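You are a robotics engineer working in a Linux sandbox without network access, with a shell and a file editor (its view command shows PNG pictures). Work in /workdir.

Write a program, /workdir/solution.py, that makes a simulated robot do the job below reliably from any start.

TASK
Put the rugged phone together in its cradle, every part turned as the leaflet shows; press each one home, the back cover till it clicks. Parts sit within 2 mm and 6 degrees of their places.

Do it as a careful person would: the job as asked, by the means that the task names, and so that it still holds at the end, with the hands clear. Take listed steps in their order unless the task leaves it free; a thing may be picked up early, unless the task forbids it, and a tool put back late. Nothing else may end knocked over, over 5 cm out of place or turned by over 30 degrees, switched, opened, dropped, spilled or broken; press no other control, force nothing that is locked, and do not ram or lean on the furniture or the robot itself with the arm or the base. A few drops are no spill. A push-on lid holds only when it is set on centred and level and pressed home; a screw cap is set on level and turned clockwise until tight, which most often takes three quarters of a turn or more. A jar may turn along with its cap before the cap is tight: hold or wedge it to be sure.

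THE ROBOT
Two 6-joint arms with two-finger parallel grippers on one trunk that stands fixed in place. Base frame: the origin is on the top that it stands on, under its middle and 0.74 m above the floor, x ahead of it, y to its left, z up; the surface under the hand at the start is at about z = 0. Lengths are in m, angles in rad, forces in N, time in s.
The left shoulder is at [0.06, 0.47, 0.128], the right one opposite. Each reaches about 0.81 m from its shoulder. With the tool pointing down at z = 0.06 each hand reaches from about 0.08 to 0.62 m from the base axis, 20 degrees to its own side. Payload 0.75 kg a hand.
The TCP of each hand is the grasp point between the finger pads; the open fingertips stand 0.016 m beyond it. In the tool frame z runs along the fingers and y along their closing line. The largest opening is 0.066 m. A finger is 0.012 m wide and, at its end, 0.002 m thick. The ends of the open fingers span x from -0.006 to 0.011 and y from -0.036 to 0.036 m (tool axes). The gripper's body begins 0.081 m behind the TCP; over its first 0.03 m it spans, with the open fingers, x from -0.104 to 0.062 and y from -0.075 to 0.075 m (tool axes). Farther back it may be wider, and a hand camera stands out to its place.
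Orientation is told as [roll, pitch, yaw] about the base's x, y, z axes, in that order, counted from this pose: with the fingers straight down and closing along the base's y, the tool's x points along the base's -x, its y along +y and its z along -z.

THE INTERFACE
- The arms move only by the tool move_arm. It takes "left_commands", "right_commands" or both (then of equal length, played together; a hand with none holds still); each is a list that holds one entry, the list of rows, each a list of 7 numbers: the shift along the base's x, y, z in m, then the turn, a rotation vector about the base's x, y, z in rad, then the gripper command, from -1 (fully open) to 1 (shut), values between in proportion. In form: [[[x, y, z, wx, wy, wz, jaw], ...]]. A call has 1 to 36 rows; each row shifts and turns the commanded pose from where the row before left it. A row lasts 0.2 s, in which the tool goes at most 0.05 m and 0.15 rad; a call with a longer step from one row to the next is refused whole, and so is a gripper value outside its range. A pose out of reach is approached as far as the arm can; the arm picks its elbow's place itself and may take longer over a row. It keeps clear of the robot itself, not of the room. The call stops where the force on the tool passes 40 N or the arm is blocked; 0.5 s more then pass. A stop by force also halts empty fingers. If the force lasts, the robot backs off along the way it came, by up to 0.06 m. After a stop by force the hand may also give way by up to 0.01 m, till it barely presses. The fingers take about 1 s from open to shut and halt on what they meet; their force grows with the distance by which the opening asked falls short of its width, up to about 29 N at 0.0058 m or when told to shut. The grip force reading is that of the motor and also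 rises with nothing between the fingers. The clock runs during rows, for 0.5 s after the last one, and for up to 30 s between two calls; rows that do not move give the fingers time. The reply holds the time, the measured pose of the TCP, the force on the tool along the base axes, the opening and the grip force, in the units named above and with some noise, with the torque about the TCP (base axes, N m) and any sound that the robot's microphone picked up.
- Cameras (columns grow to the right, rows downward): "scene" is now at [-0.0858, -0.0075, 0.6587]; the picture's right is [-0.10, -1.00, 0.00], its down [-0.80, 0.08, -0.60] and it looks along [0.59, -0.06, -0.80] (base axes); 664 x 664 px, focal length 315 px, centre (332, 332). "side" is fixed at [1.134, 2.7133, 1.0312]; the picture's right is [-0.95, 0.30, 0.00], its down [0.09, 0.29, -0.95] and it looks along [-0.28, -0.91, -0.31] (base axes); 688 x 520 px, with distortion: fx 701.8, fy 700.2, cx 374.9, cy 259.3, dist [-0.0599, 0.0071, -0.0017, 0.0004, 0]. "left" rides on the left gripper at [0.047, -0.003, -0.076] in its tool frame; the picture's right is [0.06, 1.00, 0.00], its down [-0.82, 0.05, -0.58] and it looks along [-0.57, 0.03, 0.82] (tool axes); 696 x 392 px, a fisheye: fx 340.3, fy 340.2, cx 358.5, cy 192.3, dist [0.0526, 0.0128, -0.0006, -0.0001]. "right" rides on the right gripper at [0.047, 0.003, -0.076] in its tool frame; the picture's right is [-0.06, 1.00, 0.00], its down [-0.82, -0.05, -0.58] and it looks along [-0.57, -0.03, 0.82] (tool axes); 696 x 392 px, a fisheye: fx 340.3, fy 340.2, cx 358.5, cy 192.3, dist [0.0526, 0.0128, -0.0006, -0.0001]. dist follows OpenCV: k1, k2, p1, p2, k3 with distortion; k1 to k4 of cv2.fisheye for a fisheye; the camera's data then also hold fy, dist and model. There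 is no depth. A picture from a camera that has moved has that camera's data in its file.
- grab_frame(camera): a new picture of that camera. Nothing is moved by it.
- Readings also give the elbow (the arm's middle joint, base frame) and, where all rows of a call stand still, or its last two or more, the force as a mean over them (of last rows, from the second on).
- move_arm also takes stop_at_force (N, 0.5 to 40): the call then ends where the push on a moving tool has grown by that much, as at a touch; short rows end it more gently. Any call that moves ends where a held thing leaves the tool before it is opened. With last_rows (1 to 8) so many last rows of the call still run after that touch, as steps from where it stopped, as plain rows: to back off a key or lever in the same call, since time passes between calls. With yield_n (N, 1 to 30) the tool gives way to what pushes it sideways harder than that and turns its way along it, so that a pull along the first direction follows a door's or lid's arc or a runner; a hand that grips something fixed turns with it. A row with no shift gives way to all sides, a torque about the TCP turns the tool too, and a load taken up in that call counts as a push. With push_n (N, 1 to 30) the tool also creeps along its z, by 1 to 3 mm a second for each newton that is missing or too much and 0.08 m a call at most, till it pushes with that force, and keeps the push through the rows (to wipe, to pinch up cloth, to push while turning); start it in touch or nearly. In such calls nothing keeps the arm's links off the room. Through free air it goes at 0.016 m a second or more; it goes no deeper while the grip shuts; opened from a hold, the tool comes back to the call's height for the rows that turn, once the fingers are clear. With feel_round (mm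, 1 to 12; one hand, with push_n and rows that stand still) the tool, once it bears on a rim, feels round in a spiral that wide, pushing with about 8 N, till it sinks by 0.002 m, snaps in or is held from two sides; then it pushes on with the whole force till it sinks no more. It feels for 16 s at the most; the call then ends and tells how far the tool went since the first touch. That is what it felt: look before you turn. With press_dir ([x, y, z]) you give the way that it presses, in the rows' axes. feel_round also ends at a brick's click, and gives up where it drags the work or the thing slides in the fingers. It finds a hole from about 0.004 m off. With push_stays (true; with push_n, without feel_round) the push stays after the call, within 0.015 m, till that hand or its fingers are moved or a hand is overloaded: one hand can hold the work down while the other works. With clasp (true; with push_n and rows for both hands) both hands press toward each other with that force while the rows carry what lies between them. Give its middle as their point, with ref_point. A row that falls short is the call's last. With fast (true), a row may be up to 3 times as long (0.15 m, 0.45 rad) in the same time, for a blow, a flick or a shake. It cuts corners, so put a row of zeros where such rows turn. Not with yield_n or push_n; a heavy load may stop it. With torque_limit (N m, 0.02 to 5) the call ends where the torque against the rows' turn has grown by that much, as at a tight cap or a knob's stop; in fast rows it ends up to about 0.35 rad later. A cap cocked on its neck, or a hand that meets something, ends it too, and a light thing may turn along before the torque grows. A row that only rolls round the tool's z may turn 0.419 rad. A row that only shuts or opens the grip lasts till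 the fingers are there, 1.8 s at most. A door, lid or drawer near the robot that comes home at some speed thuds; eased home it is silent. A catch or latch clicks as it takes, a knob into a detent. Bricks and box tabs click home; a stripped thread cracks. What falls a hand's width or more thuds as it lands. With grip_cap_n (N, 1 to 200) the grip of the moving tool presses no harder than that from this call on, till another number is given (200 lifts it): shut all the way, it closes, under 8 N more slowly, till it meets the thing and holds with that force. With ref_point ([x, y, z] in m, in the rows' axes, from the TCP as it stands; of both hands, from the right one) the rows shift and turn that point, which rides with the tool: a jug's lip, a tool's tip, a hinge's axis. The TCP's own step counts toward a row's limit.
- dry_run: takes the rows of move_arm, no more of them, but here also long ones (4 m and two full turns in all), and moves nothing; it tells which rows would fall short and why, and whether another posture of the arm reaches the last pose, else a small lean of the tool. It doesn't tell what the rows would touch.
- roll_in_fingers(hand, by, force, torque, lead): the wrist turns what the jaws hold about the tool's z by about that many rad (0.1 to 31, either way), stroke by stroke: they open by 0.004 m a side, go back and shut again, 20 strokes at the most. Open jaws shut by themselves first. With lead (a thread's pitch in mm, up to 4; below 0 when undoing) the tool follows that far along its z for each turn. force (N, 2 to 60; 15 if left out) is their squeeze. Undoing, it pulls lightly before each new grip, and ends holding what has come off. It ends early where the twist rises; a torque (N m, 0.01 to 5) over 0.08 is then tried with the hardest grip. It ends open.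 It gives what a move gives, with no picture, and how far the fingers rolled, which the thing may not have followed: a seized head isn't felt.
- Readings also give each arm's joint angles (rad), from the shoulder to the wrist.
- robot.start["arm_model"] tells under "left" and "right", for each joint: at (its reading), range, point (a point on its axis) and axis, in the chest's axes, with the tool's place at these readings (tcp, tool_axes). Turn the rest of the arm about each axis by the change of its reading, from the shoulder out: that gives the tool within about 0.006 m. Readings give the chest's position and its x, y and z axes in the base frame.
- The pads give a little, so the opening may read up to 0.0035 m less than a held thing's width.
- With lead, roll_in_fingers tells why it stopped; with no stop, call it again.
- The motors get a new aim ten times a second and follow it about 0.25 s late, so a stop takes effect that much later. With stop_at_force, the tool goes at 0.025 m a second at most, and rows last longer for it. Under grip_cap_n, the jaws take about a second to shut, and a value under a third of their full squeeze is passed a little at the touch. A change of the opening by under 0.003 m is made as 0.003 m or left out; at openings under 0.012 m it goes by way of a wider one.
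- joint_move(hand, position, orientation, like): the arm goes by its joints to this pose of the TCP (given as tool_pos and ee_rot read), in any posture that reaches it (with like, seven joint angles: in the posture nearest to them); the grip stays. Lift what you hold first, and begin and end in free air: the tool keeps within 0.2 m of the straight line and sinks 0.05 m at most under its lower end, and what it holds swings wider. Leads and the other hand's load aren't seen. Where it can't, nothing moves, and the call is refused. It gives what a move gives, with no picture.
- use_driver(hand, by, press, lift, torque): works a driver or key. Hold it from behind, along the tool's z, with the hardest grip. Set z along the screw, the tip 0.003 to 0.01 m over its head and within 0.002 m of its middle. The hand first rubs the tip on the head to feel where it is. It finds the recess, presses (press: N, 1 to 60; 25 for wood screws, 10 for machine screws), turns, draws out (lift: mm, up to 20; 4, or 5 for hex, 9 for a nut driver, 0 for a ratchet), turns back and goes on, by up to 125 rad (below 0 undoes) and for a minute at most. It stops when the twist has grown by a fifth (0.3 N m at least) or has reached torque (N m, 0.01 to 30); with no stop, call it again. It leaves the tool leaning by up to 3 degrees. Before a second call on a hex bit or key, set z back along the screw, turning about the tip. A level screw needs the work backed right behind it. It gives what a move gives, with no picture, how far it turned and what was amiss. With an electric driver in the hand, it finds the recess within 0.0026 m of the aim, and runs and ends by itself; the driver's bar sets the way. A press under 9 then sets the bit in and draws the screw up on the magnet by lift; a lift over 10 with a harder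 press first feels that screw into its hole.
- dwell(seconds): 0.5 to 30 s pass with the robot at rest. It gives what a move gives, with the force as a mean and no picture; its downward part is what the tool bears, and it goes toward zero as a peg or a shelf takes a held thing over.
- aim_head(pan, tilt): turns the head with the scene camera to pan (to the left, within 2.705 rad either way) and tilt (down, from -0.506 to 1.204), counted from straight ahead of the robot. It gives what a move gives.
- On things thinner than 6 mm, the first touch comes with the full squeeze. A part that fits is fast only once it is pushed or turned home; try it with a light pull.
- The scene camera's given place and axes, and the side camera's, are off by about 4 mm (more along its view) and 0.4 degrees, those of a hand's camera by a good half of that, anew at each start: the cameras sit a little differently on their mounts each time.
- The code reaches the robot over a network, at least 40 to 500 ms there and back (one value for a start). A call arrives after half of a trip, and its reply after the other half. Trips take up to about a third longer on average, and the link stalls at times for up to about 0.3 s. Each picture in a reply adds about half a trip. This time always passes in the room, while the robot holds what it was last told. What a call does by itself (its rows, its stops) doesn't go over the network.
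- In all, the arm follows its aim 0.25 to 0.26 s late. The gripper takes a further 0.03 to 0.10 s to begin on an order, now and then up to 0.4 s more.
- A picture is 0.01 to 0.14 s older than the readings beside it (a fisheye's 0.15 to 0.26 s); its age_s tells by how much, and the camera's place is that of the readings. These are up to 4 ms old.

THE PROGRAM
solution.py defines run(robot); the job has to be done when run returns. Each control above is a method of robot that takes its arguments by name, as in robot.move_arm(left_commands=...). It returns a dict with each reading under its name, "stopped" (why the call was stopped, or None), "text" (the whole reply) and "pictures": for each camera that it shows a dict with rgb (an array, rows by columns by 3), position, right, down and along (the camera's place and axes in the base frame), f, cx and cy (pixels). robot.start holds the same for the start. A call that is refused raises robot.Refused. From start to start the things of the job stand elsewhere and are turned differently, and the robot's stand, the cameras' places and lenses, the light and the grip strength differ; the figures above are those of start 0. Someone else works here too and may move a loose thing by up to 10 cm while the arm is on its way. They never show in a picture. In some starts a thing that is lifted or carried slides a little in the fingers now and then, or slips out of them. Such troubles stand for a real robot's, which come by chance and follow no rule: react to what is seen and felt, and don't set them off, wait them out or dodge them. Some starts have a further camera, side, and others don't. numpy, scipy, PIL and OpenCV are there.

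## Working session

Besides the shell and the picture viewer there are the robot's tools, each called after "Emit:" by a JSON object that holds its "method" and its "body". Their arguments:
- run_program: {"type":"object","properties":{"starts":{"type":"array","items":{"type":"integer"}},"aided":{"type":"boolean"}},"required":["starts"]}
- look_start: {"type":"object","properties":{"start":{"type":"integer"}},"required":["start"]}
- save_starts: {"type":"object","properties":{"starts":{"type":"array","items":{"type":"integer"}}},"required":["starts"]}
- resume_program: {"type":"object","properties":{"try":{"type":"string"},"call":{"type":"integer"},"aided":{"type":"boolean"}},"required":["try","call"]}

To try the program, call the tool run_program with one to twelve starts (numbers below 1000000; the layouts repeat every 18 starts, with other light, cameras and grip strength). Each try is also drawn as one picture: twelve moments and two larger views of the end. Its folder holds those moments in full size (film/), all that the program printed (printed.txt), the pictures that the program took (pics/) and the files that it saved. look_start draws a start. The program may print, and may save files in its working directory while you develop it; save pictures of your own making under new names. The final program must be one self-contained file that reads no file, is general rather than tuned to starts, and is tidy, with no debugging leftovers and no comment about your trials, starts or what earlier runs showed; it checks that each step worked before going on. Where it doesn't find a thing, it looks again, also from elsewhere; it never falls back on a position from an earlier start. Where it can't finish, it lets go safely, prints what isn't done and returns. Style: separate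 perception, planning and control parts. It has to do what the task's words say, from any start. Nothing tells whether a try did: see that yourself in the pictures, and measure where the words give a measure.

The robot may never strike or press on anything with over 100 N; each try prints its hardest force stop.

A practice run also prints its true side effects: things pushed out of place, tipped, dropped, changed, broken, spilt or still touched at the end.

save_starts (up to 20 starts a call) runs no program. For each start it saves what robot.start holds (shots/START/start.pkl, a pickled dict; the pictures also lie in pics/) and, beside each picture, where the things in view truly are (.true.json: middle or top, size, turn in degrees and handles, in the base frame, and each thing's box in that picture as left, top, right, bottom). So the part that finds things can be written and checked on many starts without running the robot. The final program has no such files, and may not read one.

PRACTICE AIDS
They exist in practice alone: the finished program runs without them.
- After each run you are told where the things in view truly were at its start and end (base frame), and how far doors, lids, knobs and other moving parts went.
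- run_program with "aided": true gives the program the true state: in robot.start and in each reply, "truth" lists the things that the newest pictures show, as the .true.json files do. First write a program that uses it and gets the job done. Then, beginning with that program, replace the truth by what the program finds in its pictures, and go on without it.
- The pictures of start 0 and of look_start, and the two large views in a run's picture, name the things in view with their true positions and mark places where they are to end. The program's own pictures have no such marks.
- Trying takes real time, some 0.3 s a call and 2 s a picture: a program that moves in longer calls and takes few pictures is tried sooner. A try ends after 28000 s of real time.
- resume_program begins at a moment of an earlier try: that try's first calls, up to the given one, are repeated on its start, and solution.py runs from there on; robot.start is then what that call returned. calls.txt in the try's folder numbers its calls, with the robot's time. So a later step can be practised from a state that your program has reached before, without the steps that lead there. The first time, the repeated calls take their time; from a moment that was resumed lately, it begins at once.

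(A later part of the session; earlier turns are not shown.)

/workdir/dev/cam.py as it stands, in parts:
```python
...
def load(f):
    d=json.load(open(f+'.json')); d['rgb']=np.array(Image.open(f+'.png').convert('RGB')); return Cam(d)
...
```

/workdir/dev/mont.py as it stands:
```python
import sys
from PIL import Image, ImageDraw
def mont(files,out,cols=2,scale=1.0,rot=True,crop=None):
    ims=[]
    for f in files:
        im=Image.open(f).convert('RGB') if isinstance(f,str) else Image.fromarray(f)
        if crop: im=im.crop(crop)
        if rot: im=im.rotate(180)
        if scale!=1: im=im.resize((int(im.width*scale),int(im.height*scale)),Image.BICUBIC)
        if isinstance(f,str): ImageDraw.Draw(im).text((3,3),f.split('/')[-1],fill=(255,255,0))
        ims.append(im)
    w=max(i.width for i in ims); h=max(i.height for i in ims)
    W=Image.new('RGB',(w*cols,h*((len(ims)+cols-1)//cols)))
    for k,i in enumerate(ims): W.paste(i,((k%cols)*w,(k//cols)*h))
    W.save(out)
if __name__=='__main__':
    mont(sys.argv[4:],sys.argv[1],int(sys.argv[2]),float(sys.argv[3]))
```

```bash
cd /workdir && tail -n +17 runs/013_start0/notes.txt | cut -c1-190; cd dev; python3 -c "
from mont import mont; import glob
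mont(sorted(glob.glob('../runs/013_start0/ov*.png')),'/tmp/a.png',4,1,rot=False)"
```

```text
52 CHECKPOINT
52 pick main board left [ 0.  0. -1.] [ 0. -1.  0.]
54 look left seen 0 0.00 [0. 0. 0. 0. 0. 0.]
54 first 0.69 331.3 0.9 [-165.3   120.11   16.75] 7.87
59 glide [ 2.43  1.65  2.4   0.49 -0.19 -0.59]
60 look left seen 0 0.00 [0. 0. 0. 0. 0. 0.]
60 second 662.6 0.89 [-165.4   120.24   16.39] 7.95
65 glide [-0.83  0.4   1.76  0.46 -0.08 -0.38]
66 grip 27.9 29.0 [-0.63  0.5   1.96  0.46 -0.08 -0.38]
68 look left seen 0 0.00 [0. 0. 0. 0. 0. 0.]
68 hold 271.3 0.8 [-0.51  0.02 -0.29] [0.07 0.02 0.08 0.47 0.31 0.23]
68 CHECKPOINT
71 look left seen 104 0.97 [-0.   -0.24  0.07 -0.01 -0.02  0.  ]
71 hold 271.3 0.69 [-0.46  0.08 -0.2 ] [0.05 0.06 0.09 0.02 0.43 0.03]
74 glide [ 0.76  1.08  0.13  0.51 -0.26 -0.03]
75 sink [ 0.86  1.08 -2.67  0.51 -0.26 -0.03] [-1.2, 1.4, 3.6]
76 sink [ 0.76  0.98 -2.57  0.51 -0.26 -0.03] [-2.2, 4.0, 5.7]
77 sink [ 0.43  0.79 -2.56  0.51 -0.15  0.09] [-3.1, 4.4, 7.5]
78 sink [-0.07  0.7  -2.46  0.51 -0.15  0.08] [-3.4, 4.8, 9.8]
79 push 5 [-0.87 -0.1  -2.66  0.5  -0.15  0.08] [-3.23, 4.0, 6.12] ([], None)
80 push 12 [-1.19 -0.47 -2.55  0.56 -0.03  0.08] [-3.72, 5.57, 12.41] ([], None)
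81 push 20 [-1.35 -0.61 -2.45  0.38  0.13  0.2 ] [-5.61, 8.43, 20.17] ([], None)
82 look left seen 90 0.85 [-0.25 -0.69 -0.    0.08 -0.01 -0.05]
82 hold 272.3 0.72 [ 0.12  0.2  -1.04] [ 0.58  0.12 -0.84 -0.38  1.82  0.2 ]
83 released 30.9 [-0.39 -0.81 -2.58  0.38  0.26  0.11] ([], None)
85 look left seen 97 0.79 [-0.31 -0.41 -0.14  0.05 -0.01 -0.02]
85 seated 303.3 0.72 [ 0.19  0.22 -0.02 -0.04  0.06  0.02] (array([0., 0., 0., 0.]), 'tilt', 0)
85 CHECKPOINT
85 pick storage module left [ 0.  0. -1.] [ 0. -1.  0.]
87 look left seen 0 0.00 [0. 0. 0. 0. 0. 0.]
87 first 0.68 54.6 0.85 [-224.85  139.62   16.96] 80.16
91 glide [ 0.38  0.07 -0.76  0.21 -0.55 -0.25]
92 look left seen 0 0.00 [0. 0. 0. 0. 0. 0.]
92 second 109.2 0.82 [-224.9   139.45   16.79] 80.22
95 glide [ 0.09 -0.37 -0.33  0.21 -0.54 -0.29]
96 grip 15.0 16.0 [-0.05  0.1   0.28  0.41 -0.34 -0.34]
98 look left seen 0 0.00 [0. 0. 0. 0. 0. 0.]
98 hold 36.3 0.81 [-0.24 -0.07  1.76] [-0.18 -0.07  0.04 -0.01 -0.08 -0.01]
98 CHECKPOINT
101 look left seen 76 0.75 [-0.02 -0.04 -0.09 -0.03  0.04  0.02]
101 hold 36.3 0.96 [-0.22  0.    1.62] [ 0.02  0.08 -0.14 -0.01 -0.19  0.04]
105 glide [ 0.15  0.46  0.53 -0.39 -0.47  0.12]
106 sink [-0.09  0.15 -1.46 -0.51 -0.36  0.13] [0.1, 0.1, 1.2]
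107 sink [-0.19  0.05 -1.26 -0.51 -0.36  0.13] [-1.0, 1.3, 2.8]
108 sink [-0.51 -0.24 -1.06 -0.51 -0.3   0.13] [-0.8, 1.9, 5.8]
109 sink [-1.05 -0.57 -1.25 -0.63 -0.19  0.13] [-1.1, 0.7, 8.0]
110 push 5 [-0.95 -0.77 -1.25 -0.63 -0.19  0.13] [-0.64, 0.49, 6.23] ([], None)
111 push 12 [-1.35 -1.06 -0.93 -0.69  0.15  0.19] [-1.71, 2.02, 12.57] ([], None)
112 push 20 [-0.87 -1.04  0.57 -0.69  0.21  0.2 ] [-4.32, 6.24, 19.89] (['heard: snap'], None)
113 look left seen 71 0.78 [ 0.12 -0.08  0.03 -0.01  0.    0.  ]
113 hold 36.3 0.88 [-0.29 -0.    1.52] [-0.08 -0.   -0.1   0.02 -0.33 -0.05]
114 released 20.7 [-3.66 -1.05  0.69 -0.93  0.72  0.26] ([], None)
116 look left seen 73 0.78 [ 0.12  0.03  0.04 -0.03 -0.01  0.02]
116 seated 40.6 0.92 [-0.95  0.44  0.07  0.01  0.   -0.65] (array([-0.5, -0. ,  0.3, -0. ]), 'tilt', 0)
116 CHECKPOINT
116 pick card reader left [ 0.  0. -1.] [ 0. -1.  0.]
118 look left seen 0 0.00 [0. 0. 0. 0. 0. 0.]
118 first 0.83 39.7 1.0 [-44.87 119.89  16.98] 11.67
127 glide [-0.28  0.81  1.4  -0.46  0.93 -0.01]
128 look left seen 0 0.00 [0. 0. 0. 0. 0. 0.]
128 second 79.4 0.94 [-44.95 119.94  17.01] 11.82
134 glide [ 0.4  -0.17 -0.37 -0.6   1.07  0.16]
135 grip 18.0 19.0 [ 0.2  -0.16 -0.17 -0.6   1.07  0.16]
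137 look left seen 0 0.00 [0. 0. 0. 0. 0. 0.]
137 hold 19.4 0.98 [0.31 0.   2.32] [ 0.09  0.    0.15 -0.03  0.83  0.06]
137 CHECKPOINT
140 look left seen 109 0.84 [ 0.22 -0.22  0.04 -0.05  0.07  0.09]
140 hold 19.4 0.85 [ 0.17 -0.    2.22] [-0.13 -0.   -0.1  -0.03 -0.67  0.06]
143 glide [ 0.15  0.7  -0.28 -0.85 -0.33  0.05]
144 sink [ 0.08  0.44 -1.58 -0.73 -0.44 -0.06] [-0.7, 0.4, 2.1]
145 sink [-0.26  0.01 -1.47 -0.85 -0.33 -0.06] [-1.6, 0.1, 3.1]
146 sink [-0.39 -0.08 -1.27 -0.85 -0.21 -0.06] [-0.9, 1.5, 3.7]
147 sink [-0.73 -0.2  -1.36 -0.97 -0.1  -0.05] [-0.8, 0.8, 8.4]
148 push 5 [-0.3  -0.4  -0.27 -0.96 -0.22 -0.05] [-0.82, 0.42, 6.3] (['heard: snap'], None)
149 push 12 [-0.69 -0.5  -0.05 -1.03  0.07 -0.04] [-1.73, 1.64, 12.52] ([], None)
150 push 20 [-1.2  -1.13  0.97 -1.26  0.41 -0.03] [-4.0, 5.92, 19.97] ([], None)
151 look left seen 97 0.79 [-0.41 -0.38  0.06  0.    0.03 -0.06]
151 hold 19.4 0.57 [ 0.05 -0.    2.23] [-0.13 -0.    0.   -0.02  0.3   0.02]
152 released 23.5 [-3.67 -1.09  0.99 -1.46  0.87  0.11] ([], None)
154 look left seen 103 0.83 [ 0.19  0.13 -0.05 -0.    0.04  0.02]
154 seated 29.7 0.93 [-1.64 -0.09  0.04 -0.   -0.    0.27] (array([-0.5, -0. ,  0.3,  0. ]), 'tilt', 0)
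154 CHECKPOINT
154 pick shield can left [ 0.  0. -1.] [0. 1. 0.]
156 look left seen 0 0.00 [0. 0. 0. 0. 0. 0.]
156 first 0.87 47.25 0.91 [-95.01 145.05  16.97] 170.35
161 glide [ 0.33  0.89  1.24 -0.12 -0.11  0.27]
162 look left seen 0 0.00 [0. 0. 0. 0. 0. 0.]
162 second 94.5 0.93 [-95.11 144.88  16.69] 170.42
165 glide [-0.22 -0.45 -0.13 -0.16  0.02  0.31]
166 grip 19.0 20.0 [ 0.07 -0.71  1.37 -0.38  0.05  0.44]
168 look left seen 0 0.00 [0. 0. 0. 0. 0. 0.]
168 hold 23.25 0.96 [ 0.9  -0.    0.78] [ 0.21 -0.    0.16  0.06  0.72 -0.09]
168 CHECKPOINT
171 look left seen 129 0.88 [ 0.19 -0.13  0.37  0.    0.05  0.02]
171 hold 23.25 0.81 [ 0.89 -0.    0.74] [-0.01 -0.   -0.04 -0.08  0.2   0.13]
176 glide [ 0.42 -0.36 -0.12  0.04  0.31  0.06]
177 sink [-0.11 -0.65 -2.31  0.04  0.43  0.06] [0.2, 0.3, 1.5]
178 sink [-0.22 -0.37 -1.11 -0.08  0.43  0.07] [0.8, -1.2, 4.7]
179 sink [-0.35 -0.36 -1.   -0.08  0.54  0.08] [1.0, 0.6, 6.9]
180 sink [-0.46 -0.36 -0.9  -0.08  0.54 -0.04] [1.3, 0.6, 6.9]
181 push 5 [-0.46 -0.16 -1.   -0.08  0.54 -0.04] [1.52, -1.2, 6.53] ([], None)
182 push 12 [-1.49 -0.52 -0.79 -0.38  0.94 -0.02] [0.25, 1.47, 12.5] ([], None)
183 push 20 [-2.02 -0.85 -0.47 -0.62  1.33 -0.  ] [-2.09, 5.35, 19.77] ([], None)
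184 look left seen 111 0.78 [-0.57 -0.11  0.    0.03 -0.04  0.01]
184 hold 23.25 0.66 [ 0.91 -0.    0.76] [ 0.02 -0.    0.02  0.04 -0.2  -0.1 ]
185 released 24.5 [-4.19 -1.01 -0.34 -0.94  1.64  0.13] ([], None)
187 look left seen 113 0.82 [ 0.01  0.27  0.09 -0.03  0.06  0.04]
187 seated 33.4 0.37 [ 0.2  -0.31 -0.03 -0.01 -0.    2.84] (array([ -2.5 ,   0.  ,   2.3 , 166.01]), 'tilt', 11)
187 CHECKPOINT
187 pick wide camera left [ 0.  0. -1.] [0. 1. 0.]
189 look left seen 97 0.77 [ 0.2   0.18  0.    0.02 -0.07  0.02]
189 first 0.91 69.4 0.97 [-214.7    60.28   16.93] 77.72
194 glide [-0.67  0.62 -0.56 -0.01 -0.    0.5 ]
195 look left seen 32 0.94 [ 0.02  0.41 -0.09  0.03  0.01  0.02]
195 second 138.8 0.98 [-214.62   60.22   16.98] 77.7
198 glide [ 0.46  0.09 -0.28  0.05 -0.06  0.39]
199 grip 12.9 13.9 [ 0.24  0.23 -0.07  0.13  0.04  0.39]
201 look left seen 26 1.00 [ 0.17  0.14  0.05  0.05 -0.02 -0.03]
201 hold 43.2 0.98 [-0.03  0.09  4.99] [0.15 0.09 0.22 0.03 0.58 0.02]
201 CHECKPOINT
204 look left seen 87 0.90 [ 0.08 -0.17  0.05  0.   -0.02  0.04]
204 hold 45.2 0.83 [-0.11  0.04  5.06] [-0.08 -0.05  0.07 -0.03 -0.11  0.02]
209 glide [-0.15 -0.12  0.57 -0.3   0.3  -0.07]
210 sink [-0.26 -0.41 -1.03 -0.3   0.3  -0.06] [0.1, 0.3, 1.1]
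211 sink [-0.36 -0.3  -0.53 -0.3   0.3  -0.06] [0.8, -0.5, 4.0]
212 sink [-0.49 -0.19 -0.42 -0.3   0.41 -0.06] [1.0, -0.5, 7.5]
213 sink [-0.53 -0.22 -0.42 -0.42  0.53 -0.05] [1.3, 0.0, 9.7]
214 push 5 [-0.43  0.08 -0.42 -0.42  0.53 -0.05] [1.64, -1.58, 6.63] ([], None)
215 push 12 [-1.05 -0.25 -0.19 -0.66  0.92 -0.04] [0.22, 1.09, 12.34] ([], None)
216 push 20 [-1.69 -0.78  2.43 -0.95  1.32 -0.03] [-1.81, 4.89, 19.62] (['heard: snap'], None)
217 look left seen 73 0.84 [-0.44 -0.58 -0.06  0.02 -0.02  0.07]
217 hold 44.2 0.79 [-0.33  0.04  4.82] [-0.22 -0.   -0.24 -0.01  0.31  0.01]
218 released 18.0 [-1.69 -3.06  2.52 -1.3   1.51 -0.18] ([], None)
220 look left seen 97 0.85 [-0.1  -0.22  0.03 -0.02  0.05 -0.11]
220 seated 38.25 0.98 [-0.09 -0.59 -0.04 -0.    0.01  0.04] (array([  0.  ,  -1.  ,   0.  , -89.01]), 'tilt', 0)
220 CHECKPOINT
220 pick main camera left [ 0.  0. -1.] [ 0. -1.  0.]
222 look left seen 70 0.91 [-0.12  0.13  0.04  0.    0.02  0.  ]
222 first 0.91 87.4 1.0 [-149.9    20.1    16.98] 14.74
227 glide [ 0.64  0.12  0.21 -0.14  0.22 -0.45]
228 look left seen 43 0.82 [-0.13  0.08 -0.13 -0.02  0.03  0.01]
228 second 174.8 0.98 [-149.98   20.21   17.06] 15.03
231 glide [-0.07  0.82 -0.18  0.06  0.04 -0.24]
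232 grip 16.0 17.0 [ 0.05  0.96  0.21  0.19  0.02 -0.24]
234 look left seen 48 0.84 [ 0.08  0.01 -0.03 -0.01  0.   -0.02]
234 hold 56.5 0.93 [-0.54  0.02  4.47] [ 0.39  0.02 -0.01  0.02 -0.01  0.03]
234 CHECKPOINT
237 look left seen 88 0.86 [-0.03 -0.34  0.24  0.02  0.04 -0.11]
237 hold 56.5 0.72 [-0.54 -0.03  4.42] [-0.   -0.05 -0.05 -0.02 -0.88 -0.03]
241 glide [ 0.86  0.98  1.39 -0.71 -0.09  0.36]
242 sink [ 0.76  0.92 -1.51 -0.59 -0.09  0.36] [-1.8, 2.0, 3.5]
243 sink [ 0.47  0.62 -1.31 -0.59 -0.09  0.47] [-3.3, 3.9, 6.2]
244 sink [ 0.29  0.42 -1.01 -0.59 -0.15  0.47] [-4.7, 5.8, 7.9]
245 sink [-0.03  0.13 -1.01 -0.59 -0.09  0.47] [-3.6, 4.4, 9.0]
246 push 5 [-0.69 -0.39 -1.2  -0.71  0.08  0.41] [-2.39, 1.98, 6.18] ([], None)
247 push 12 [-1.21 -0.9  -0.89 -0.77  0.14  0.35] [-4.93, 5.43, 12.67] ([], None)
248 push 20 [-0.76 -1.27  1.82 -0.77  0.31  0.37] [-6.19, 7.54, 19.96] (['heard: snap'], None)
249 look left seen 60 0.94 [-0.15 -0.18 -0.49 -0.05  0.04  0.03]
249 hold 56.35 0.69 [-0.8   0.05  4.06] [-0.25  0.08 -0.36  0.04 -0.71 -0.03]
250 released 18.7 [-1.91 -1.35  2.07 -0.89  0.59  0.48] ([], None)
252 look left seen 65 0.37 [-0.22  0.07 -0.25 -0.03  0.05  0.02]
252 seated 68.2 0.21 [-0.26  0.76  0.02  0.    0.   -0.31] (array([-5.,  0.,  9.,  0.]), 'tilt', 4)
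252 CHECKPOINT
```

View /tmp/a.png

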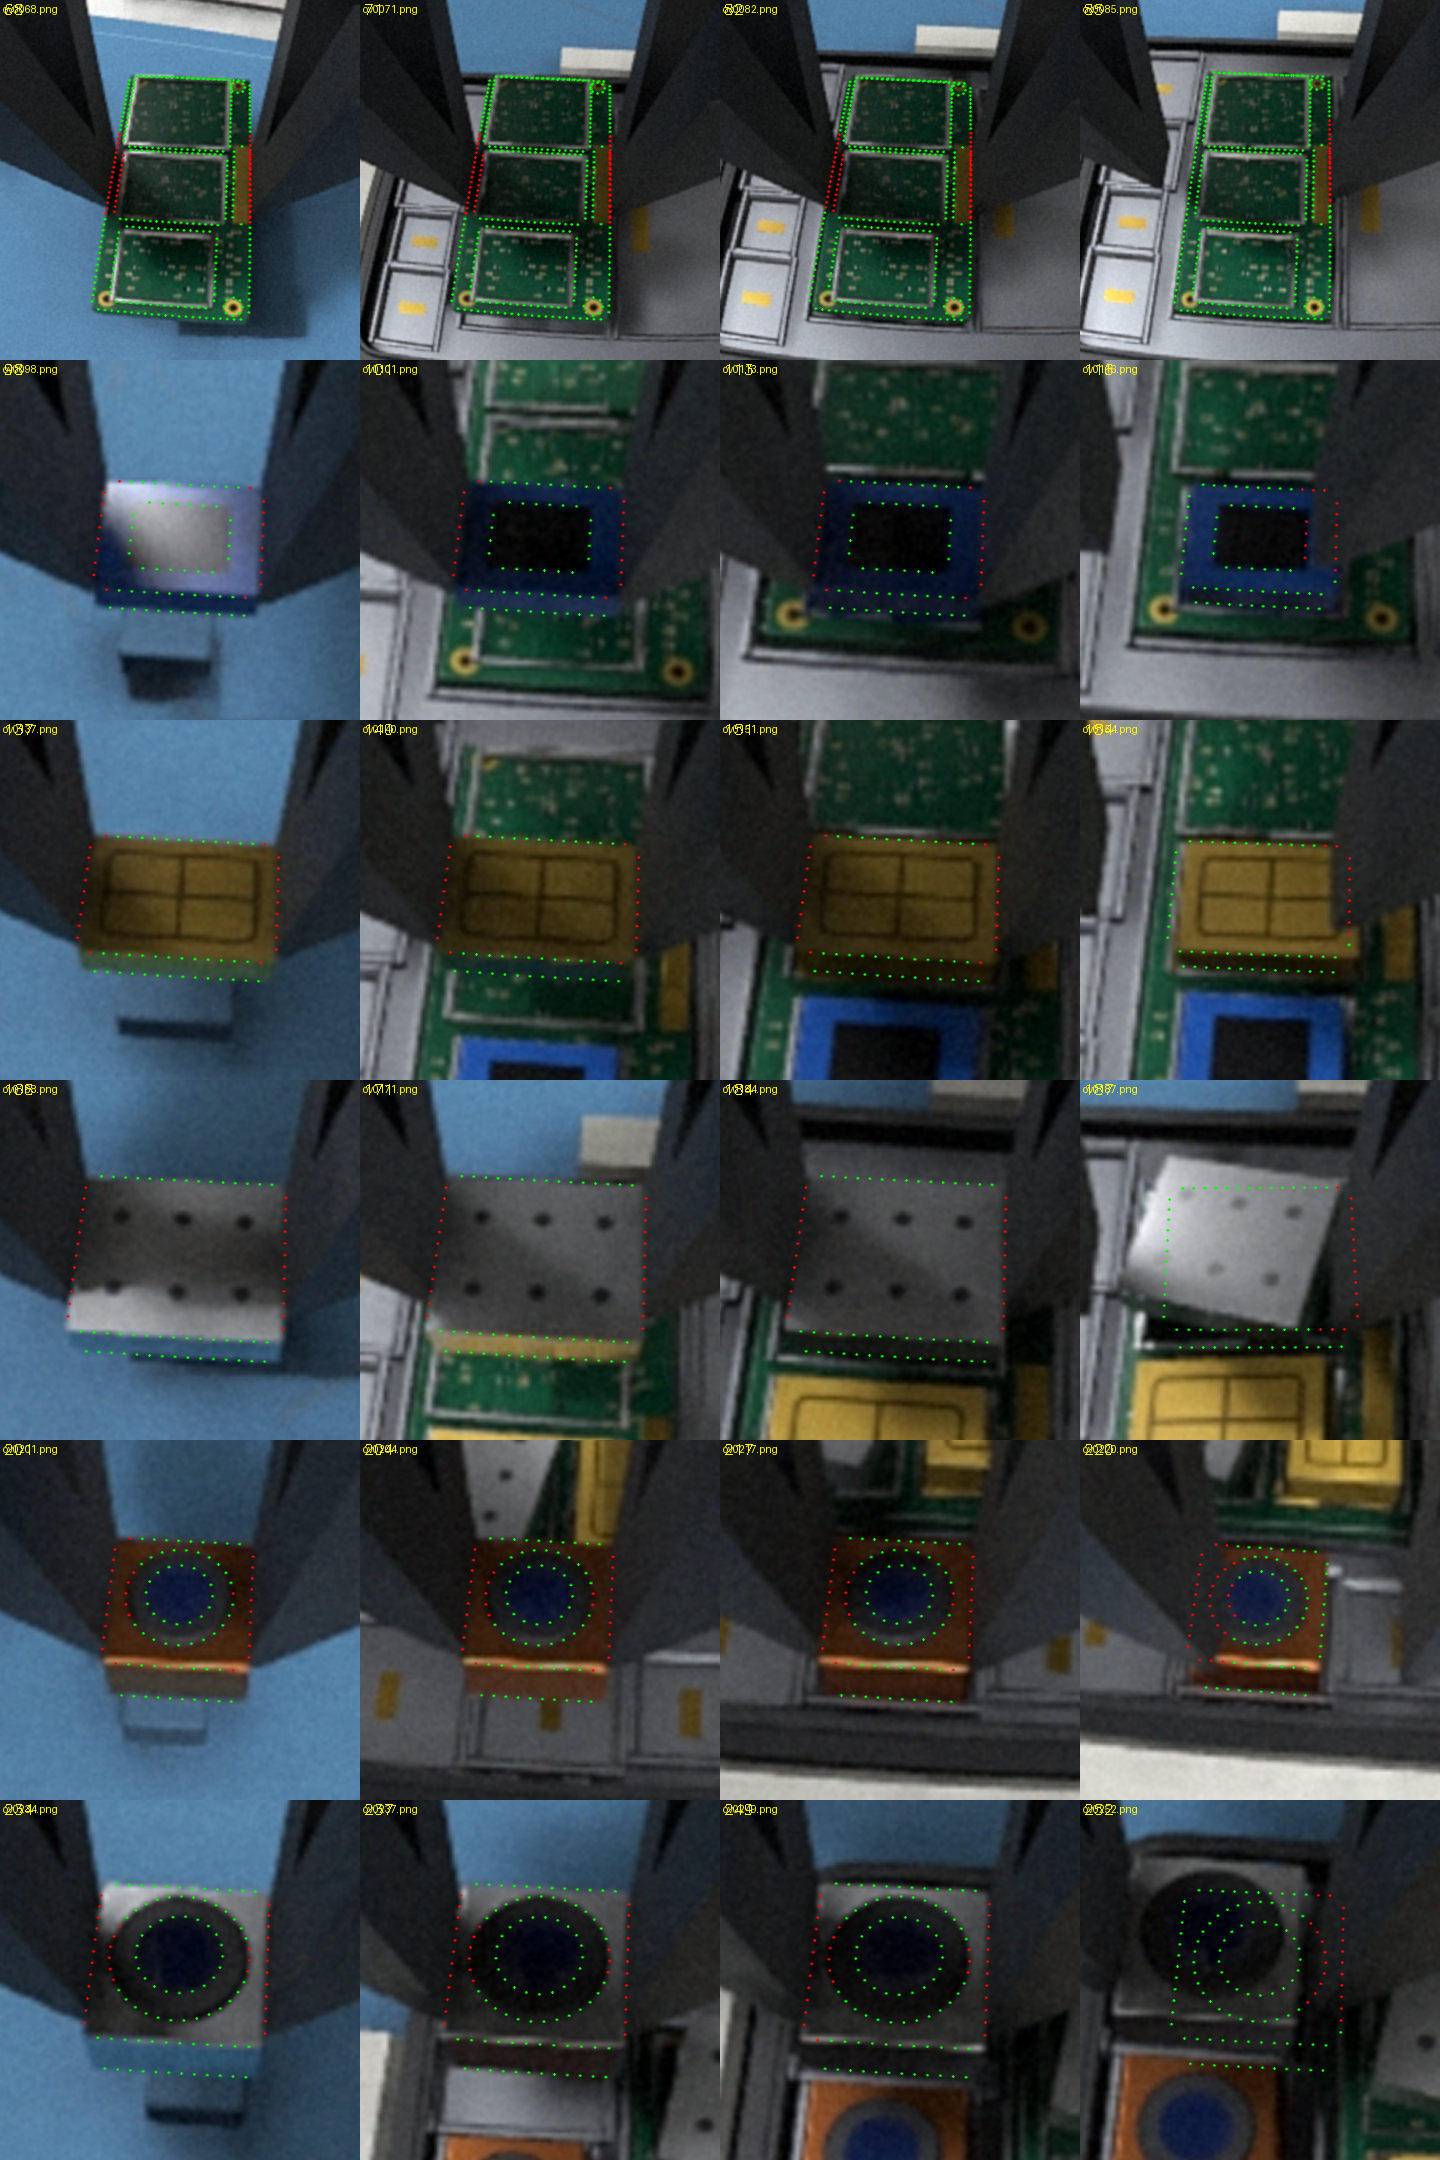

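```bash
cd /workdir/dev && python3 - <<'E'
import pickle,numpy as np
np.set_printoptions(suppress=True,linewidth=220,formatter={'float':lambda v:'%5.1f'%v})
o=pickle.load(open('../runs/009_start0/out.pkl','rb'))
for j in (1,4):
    R=[r for r in o if r[0]==j]
    for r in R[:34]: print(j,'%5.0f'%(r[1][j]*1000),r[2]*1000)
E
grep -n "" ../runs/009_start0/calls.txt | head -5; ls ../runs/009_start0
```

```text
1     3 [  1.8  14.2   9.7   1.6  -4.0  -0.8]
1     6 [  1.6  15.7   9.9   2.9   3.5  -1.6]
1     9 [  1.5  17.5   9.7   2.9   1.8  -1.7]
1    12 [  0.9  17.1  11.0   2.7  -6.2  -2.1]
1    15 [  1.0  22.3  10.3   2.3  -2.7  -2.0]
1    18 [  0.8  23.5  10.1   2.3  -3.7  -2.2]
1    21 [  0.2  28.6  10.4   2.6  -4.1  -3.0]
1    24 [  0.7  32.4  11.3   1.6  -3.5  -2.2]
1    21 [  0.8  32.1  12.2   1.3  -1.9  -2.1]
1    18 [  0.5  33.8   9.1   0.2   1.2  -2.0]
1    15 [  0.1  33.3   9.6   0.5   2.6  -2.5]
1    12 [  0.6  34.3   7.7   0.8   4.9  -2.2]
1     9 [  0.3  33.3   8.9  -1.3   2.2  -2.7]
1     6 [  0.2  33.6   8.0  -1.3   2.8  -2.8]
1     3 [  1.0  33.0   8.5  -3.1  -1.8  -1.2]
1     0 [  0.9  33.0   7.9  -2.6   1.6  -2.6]
1    -3 [  1.2  30.5   7.8  -2.5   4.2  -2.3]
1    -6 [  0.9  26.3   9.6  -2.0   2.1  -1.7]
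1    -9 [  1.2  27.9   4.6  -2.5  10.0  -2.4]
1   -12 [  1.4  21.2   6.5   2.0   4.4  -1.6]
1   -15 [  0.7  15.0   6.3  -1.2  -2.9  -2.0]
1   -18 [  0.6  13.9   7.0  -1.1   1.0  -2.1]
1   -21 [  0.9  13.1   7.7  -1.4   3.3  -1.8]
1   -24 [  0.9  12.1   6.3  -2.5   7.5  -1.4]
1   -21 [  0.9  11.3   6.5  -2.5   8.1  -1.4]
1   -18 [  0.8  10.9   6.7  -2.0   3.8  -2.6]
1   -15 [  1.1  10.8   6.4  -1.8  -1.6  -1.3]
1   -12 [  1.1  11.4   7.2  -1.8  -3.0  -1.3]
1    -9 [  0.5  11.4   7.7   0.4   6.1  -2.7]
1    -6 [  0.4  10.2   9.2   0.9   1.4  -3.0]
1    -3 [  0.9  11.4   6.6  -0.3   0.9  -2.0]
1     0 [  0.4  10.8   7.8   1.1  -3.6  -4.0]
1     3 [  1.0  11.1   7.7  -0.9   0.9  -2.8]
1     6 [  0.3  13.0   8.2   0.9  -0.4  -4.1]
4     2 [ -0.2  17.7   8.7   1.6  -2.8  -0.9]
4     4 [ -0.1  17.3   9.6   1.6  -3.4  -0.8]
4     6 [ -0.1  16.8  10.2   3.2   3.4  -1.3]
4     8 [  0.4  17.2   9.6   0.3   4.2   0.0]
4    10 [  0.4  17.2   9.6   0.3   4.2   0.0]
4     8 [  0.4  17.1   9.5   0.3   4.5   0.0]
4     6 [  0.4  17.1   9.5   0.3   4.5   0.0]
4     4 [  0.4  17.1   9.5   0.3   4.5   0.0]
4     2 [  0.4  17.1   9.5   0.3   4.5   0.0]
4     0 [  1.1  16.4  10.6  -1.4   3.0   1.4]
4    -2 [  1.0  17.3   9.2   0.5  -1.4   0.6]
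4    -4 [  1.0  17.2   9.1   0.5  -1.1   0.6]
4    -6 [  1.1  17.5   8.6   0.5  -0.9   0.8]
4    -8 [  0.8  16.9   9.5   1.6  -6.5   0.2]
4   -10 [  0.8  16.9   9.5   1.6  -6.5   0.2]
4    -8 [  0.8  16.9   9.5   1.6  -6.5   0.2]
4    -6 [  0.8  16.9   9.5   1.6  -6.5   0.2]
4    -4 [  0.1  16.9   9.5   1.0  -5.7  -0.4]
4    -2 [  0.2  16.7   9.8   1.0  -5.8  -0.2]
4     0 [  0.2  17.2   9.1   1.0  -5.5  -0.3]
4     2 [  0.2  16.9  10.0   1.0  -6.0  -0.2]
4     4 [ -0.1  17.2   9.4   3.4  -2.0  -1.4]
4     6 [ -0.1  17.2   9.4   3.4  -2.0  -1.4]
4     8 [ -0.3  17.1   8.8  -3.6   5.3  -1.3]
4    10 [ -0.2  16.7  10.9  -1.1   7.4   0.9]
4     8 [ -0.2  16.7  10.9  -1.1   7.4   0.9]
4     6 [  0.7  16.0  11.2  -0.6   3.3   0.7]
4     4 [  0.6  16.4  10.5  -0.6   3.6   0.6]
4     2 [  0.3  15.5  11.7   0.3   3.9  -0.1]
4     0 [  0.2  15.8  10.8   0.3   4.4  -0.1]
1:1 1.5 s joint_move
2:2 2.5 s move_arm
3:3 3.4 s move_arm
4:4 4.4 s move_arm
5:5 5.4 s move_arm
calls.txt
film
film.png
log.pkl
out.pkl
pics
printed.txt
solution.py
```

```bash
cd /workdir; ls; wc -l src/* dev/*; cat build.sh; cat src/a_*.py src/b_*.py
```

```text
build.sh
dev
pics
runs
shots
solution.py
src
start0
      124 src/a_geometry.py
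       88 src/b_model.py
      174 src/c_vision.py
      140 src/d_find.py
       84 src/e_hand.py
       79 src/f_locate.py
       49 src/g_plan.py
      141 src/h_control.py
      130 src/j_job.py
        8 dev/an10.py
        6 dev/an11.py
       23 dev/an12.py
       11 dev/an13.py
       16 dev/an3.py
      264 dev/an3.txt
       13 dev/an3b.py
       24 dev/an4.py
        5 dev/an8.py
       10 dev/an9.py
     6972 dev/ba.pkl
       84 dev/ba.py
       47 dev/ba2.py
    59583 dev/cal1.pkl
       50 dev/cal1.py
    57286 dev/cal2.pkl
       73 dev/cal2.py
       12 dev/cal3.py
       40 dev/cam.py
       22 dev/ctl.py
       18 dev/e1.py
       33 dev/e2.py
       21 dev/e3.py
       22 dev/e4.py
       24 dev/e5.py
        9 dev/fing.pkl
       34 dev/fing.py
       48 dev/fing2.py
       50 dev/hook.py
       28 dev/kin.py
       10 dev/lib.py
       17 dev/mont.py
       28 dev/parts0.py
       22 dev/plot.py
       19 dev/pm.py
       68 dev/pm2.py
       24 dev/t1.py
       25 dev/t2.py
       25 dev/t3.py
        5 dev/t4.py
   141701 dev/views0.pkl
       22 dev/views0.py
       32 dev/x1.py
       20 dev/x2.py
       23 dev/x3.py
       13 dev/x4.py
        8 dev/x5.py
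       31 dev/xlib.py
   267938 total
#!/bin/sh
cd /workdir; if [ -n "$1" ]; then cat src/[a-y]_*.py dev/hook.py "$@" > solution.py; else cat src/[a-z]_*.py > solution.py; fi
python3 -m py_compile solution.py; rm -rf __pycache__
"""Puts the rugged phone together in its cradle.

All lengths are in millimetres. The world frame is that of the cradle: x runs along the phone from
its camera end to its speaker end, y across it, away from the robot, and z up from the table.
"""
from dataclasses import dataclass, field
from functools import lru_cache

import cv2
import numpy as np
from scipy.ndimage import gaussian_filter1d, map_coordinates
from scipy.spatial.transform import Rotation

# ======================================================================================
# Geometry
# ======================================================================================


def rotation(vector):
    return cv2.Rodrigues(np.asarray(vector, float))[0]


def rotation_vector(matrix):
    return Rotation.from_matrix(matrix).as_rotvec()


def make_pose(position=(0, 0, 0), axes=np.eye(3)):
    pose = np.eye(4)
    pose[:3, :3], pose[:3, 3] = axes, position
    return pose


def level_pose(x, y, z, yaw=0.0):
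    return make_pose((x, y, z), rotation((0, 0, yaw)))


def inverse(pose):
    return make_pose(-pose[:3, :3].T @ pose[:3, 3], pose[:3, :3].T)


def apply(pose, points):
    return np.asarray(points, float) @ pose[:3, :3].T + pose[:3, 3]


def nudged(pose, step):
    """The pose shifted by step[:3] and turned about its own origin by step[3:], in outer axes."""
    return make_pose(pose[:3, 3] + step[:3], rotation(step[3:]) @ pose[:3, :3])


def shifted(pose, x=0.0, y=0.0, z=0.0):
    return make_pose(pose[:3, 3] + (x, y, z), pose[:3, :3])


def step_between(start, end):
    """The step with which nudged(start, step) is end."""
    return np.r_[end[:3, 3] - start[:3, 3], rotation_vector(end[:3, :3] @ start[:3, :3].T)]


def yaw_of(pose):
    return np.arctan2(pose[1, 0], pose[0, 0])


def wrapped(angle, period=2 * np.pi):
    return (angle + period / 2) % period - period / 2


def unit(vectors):
    return vectors / (np.linalg.norm(vectors, axis=-1, keepdims=True) + 1e-12)


def orthonormal(columns):
    left, _, right = np.linalg.svd(np.array(columns, float).T)
    return left @ right


def twists(axes, points, origin):
    """As columns, the steps that a frame at the origin makes per radian about axes through points."""
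    return np.c_[np.cross(axes, origin - points), axes].T


def spread(shift, degrees):
    """Covariance of a pose that is uncertain by so many millimetres and degrees."""
    sigma = np.r_[np.broadcast_to(shift, 3), np.radians(np.broadcast_to(degrees, 3))]
    return np.diag(sigma ** 2)


class Linkage:
    """Six joints that carry a tool. forward(joints) gives the tool's pose, the axes and points on them."""

    def solve(self, pose, joints):
        """The joint angles near the given ones that bring the tool nearest to the pose."""
        weight = np.array([1, 1, 1, 300, 300, 300])
        for _ in range(40):
            tool, axes, points = self.forward(joints)
            miss = step_between(tool, pose) * weight
            if np.abs(miss).max() < 2e-3:
                break
            slopes = twists(axes, points, tool[:3, 3]) * weight[:, None]
            change = np.linalg.solve(slopes.T @ slopes + np.eye(6), slopes.T @ miss)
            joints = joints + change / max(1.0, np.abs(change).max() / 0.4)
        return joints


class Chain(Linkage):
    """An arm's nominal kinematics in the robot's base frame, by which it is read and commanded."""
    JOINTS = [0, 1, 3, 4, 5, 6]

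    def __init__(self, model, chest):
        self.rest = np.array(model["at"])[self.JOINTS]
        self.limits = np.array(model["range"])[self.JOINTS]
        self.points = 1000 * (np.array(model["point"])[self.JOINTS] + chest)
        self.axes = unit(np.array(model["axis"])[self.JOINTS])
        self.tool = make_pose(1000 * (np.array(model["tcp"]) + chest), orthonormal(model["tool_axes"]))

    def forward(self, joints):
        pose, axes, points = np.eye(4), [], []
        for axis, point, angle in zip(self.axes, self.points, joints - self.rest):
            axes.append(pose[:3, :3] @ axis)
            points.append(apply(pose, point))
            turn = rotation(axis * angle)
            pose = pose @ make_pose(point - turn @ point, turn)
        return pose @ self.tool, np.array(axes), np.array(points)


# ======================================================================================
# The phone, as the leaflet shows it
# ======================================================================================

MAT_TOP, RISER_TOP, FLOOR, BOARD_TOP, LEDGE = 10.0, 17.0, 14.0, 17.7, 15.0
MAT = (85, 135, 175)
BLACK, GREY, SILVER, WHITE = (50, 53, 55), (110, 116, 120), (150, 157, 160), (215, 225, 225)
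GOLD, GREEN, LENS, ORANGE = (165, 140, 65), (48, 102, 76), (45, 53, 90), (215, 118, 55)


@dataclass(frozen=True)
class Shape:
    """A rectangle or disc on a part, seen from above; raised ones have sides that show."""
    x: float
    y: float
    length: float
    width: float
    top: float
    colour: tuple
    round: bool = False
    raised: bool = False


@dataclass(frozen=True)
class Part:
    """The first shape is the body. The fingers close along grip_axis, with their tips at grip_height."""
    name: str
    shapes: tuple
    seat: tuple
    symmetry: int
    grip_axis: int = 0
    grip_height: float = 4.7

    @property
    def body(self):
        return self.shapes[0]

    @property
    def size(self):
        return np.array([self.body.length, self.body.width, max(shape.top for shape in self.shapes)])


def box(length, width, top, colour, x=0.0, y=0.0):
    return Shape(x, y, length, width, top, colour, raised=True)


def patch(length, width, top, colour, x=0.0, y=0.0):
    return Shape(x, y, length, width, top, colour)


def disc(diameter, top, colour, x=0.0, y=0.0, raised=False):
    return Shape(x, y, diameter, diameter, top, colour, True, raised)


MAIN_BOARD = Part("main board", (
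    box(29, 56, 3.7, GREEN), patch(3.4, 18.2, 4.0, GOLD, 12.7),
    patch(23, 20, 5.0, GREEN, -1.5, 17), patch(22, 16, 5.2, GREEN, -1.5, -2), patch(19, 15, 5.2, GREEN, -1.5, -19),
    disc(3.4, 3.9, GOLD, 11.6, 25.7), disc(3.4, 3.9, GOLD, 11.6, -25.7)), (-45, 0, FLOOR), 1, 0, 1.6)
COVER = Part("back cover", (
    box(171.5, 81.5, 10, ORANGE), disc(34, 19, BLACK, raised=True), patch(21, 40, 11, BLACK, -71.6, 16.1)),
    (0, 0, LEDGE), 1, 0, 12.0)
PARTS = (
    MAIN_BOARD,
    Part("storage module", (box(16, 12, 4.6, (48, 97, 186)), patch(9.6, 7.2, 4.8, BLACK)),
         (-46.5, -19, BOARD_TOP), 2, 0, 2.0),
    Part("card reader", (box(19, 13, 4.7, (200, 178, 88)),), (-46.5, -2, BOARD_TOP), 2, 0, 2.0),
    Part("shield can", (box(20, 17, 5.0, WHITE),), (-46.5, 17, BOARD_TOP), 2, 0, 2.0),
    Part("wide camera", (box(13.9, 13.9, 8, (130, 80, 52)), disc(10.4, 9.2, BLACK, raised=True), disc(6.4, 9.6, LENS)),
         (-72, 6, FLOOR), 4),
    Part("main camera", (box(17, 17, 8, SILVER), disc(13.5, 9.2, BLACK, raised=True), disc(8.3, 9.7, LENS)),
         (-72, 25, FLOOR), 4),
    Part("earpiece", (box(12, 15, 7.4, (185, 62, 62)), patch(7.8, 10.7, 7.7, (180, 135, 138))), (-72, -26, FLOOR), 2),
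    Part("front camera", (box(11, 11, 7.7, WHITE), patch(6, 6, 7.9, GOLD)), (-72, -10, FLOOR), 4),
    Part("earphone socket", (box(14, 12, 7.4, (220, 200, 85)), *(patch(1.5, 12, 7.6, (190, 192, 170), x) for x in (-4, 0, 4))),
         (73.5, -24, FLOOR), 2),
    Part("charging board", (box(13.6, 42, 4.0, GREEN), box(8.6, 8.6, 6.8, SILVER, 2.5, 0.3)),
         (73.5, 10, FLOOR), 1, 1, 1.8),
    Part("coin motor", (disc(13, 7.9, SILVER, raised=True), disc(8.6, 7.9, (120, 88, 172))), (54.5, -17, FLOOR), 0, 1),
    Part("loudspeaker", (box(17.9, 29.9, 8.2, BLACK), patch(11.6, 19.6, 8.6, GREY)), (54.5, 16, FLOOR), 2, 1),
    Part("battery", (box(67, 55, 8.2, BLACK), patch(10.4, 18, 8.6, GOLD, -29.1)), (8, 0, FLOOR), 1, 1, 3.5),
    COVER,
)
BARS = (box(86.8, 7.72, 17, WHITE, 0, 46.76), box(86.8, 7.72, 17, WHITE, 0, -46.76),
        box(7.73, 50.06, 17, WHITE, 91.78), box(7.73, 50.06, 17, WHITE, -91.78))
PADS = tuple(patch(6, 2.5, 14.1, GOLD, *part.seat[:2]) for part in PARTS[4:12]) + (patch(4, 18, 14.1, GOLD, -22),)
CRADLE = Part("cradle", (box(172.3, 82.2, LEDGE, GREY), *BARS), (0, 0, 0), 2)
```

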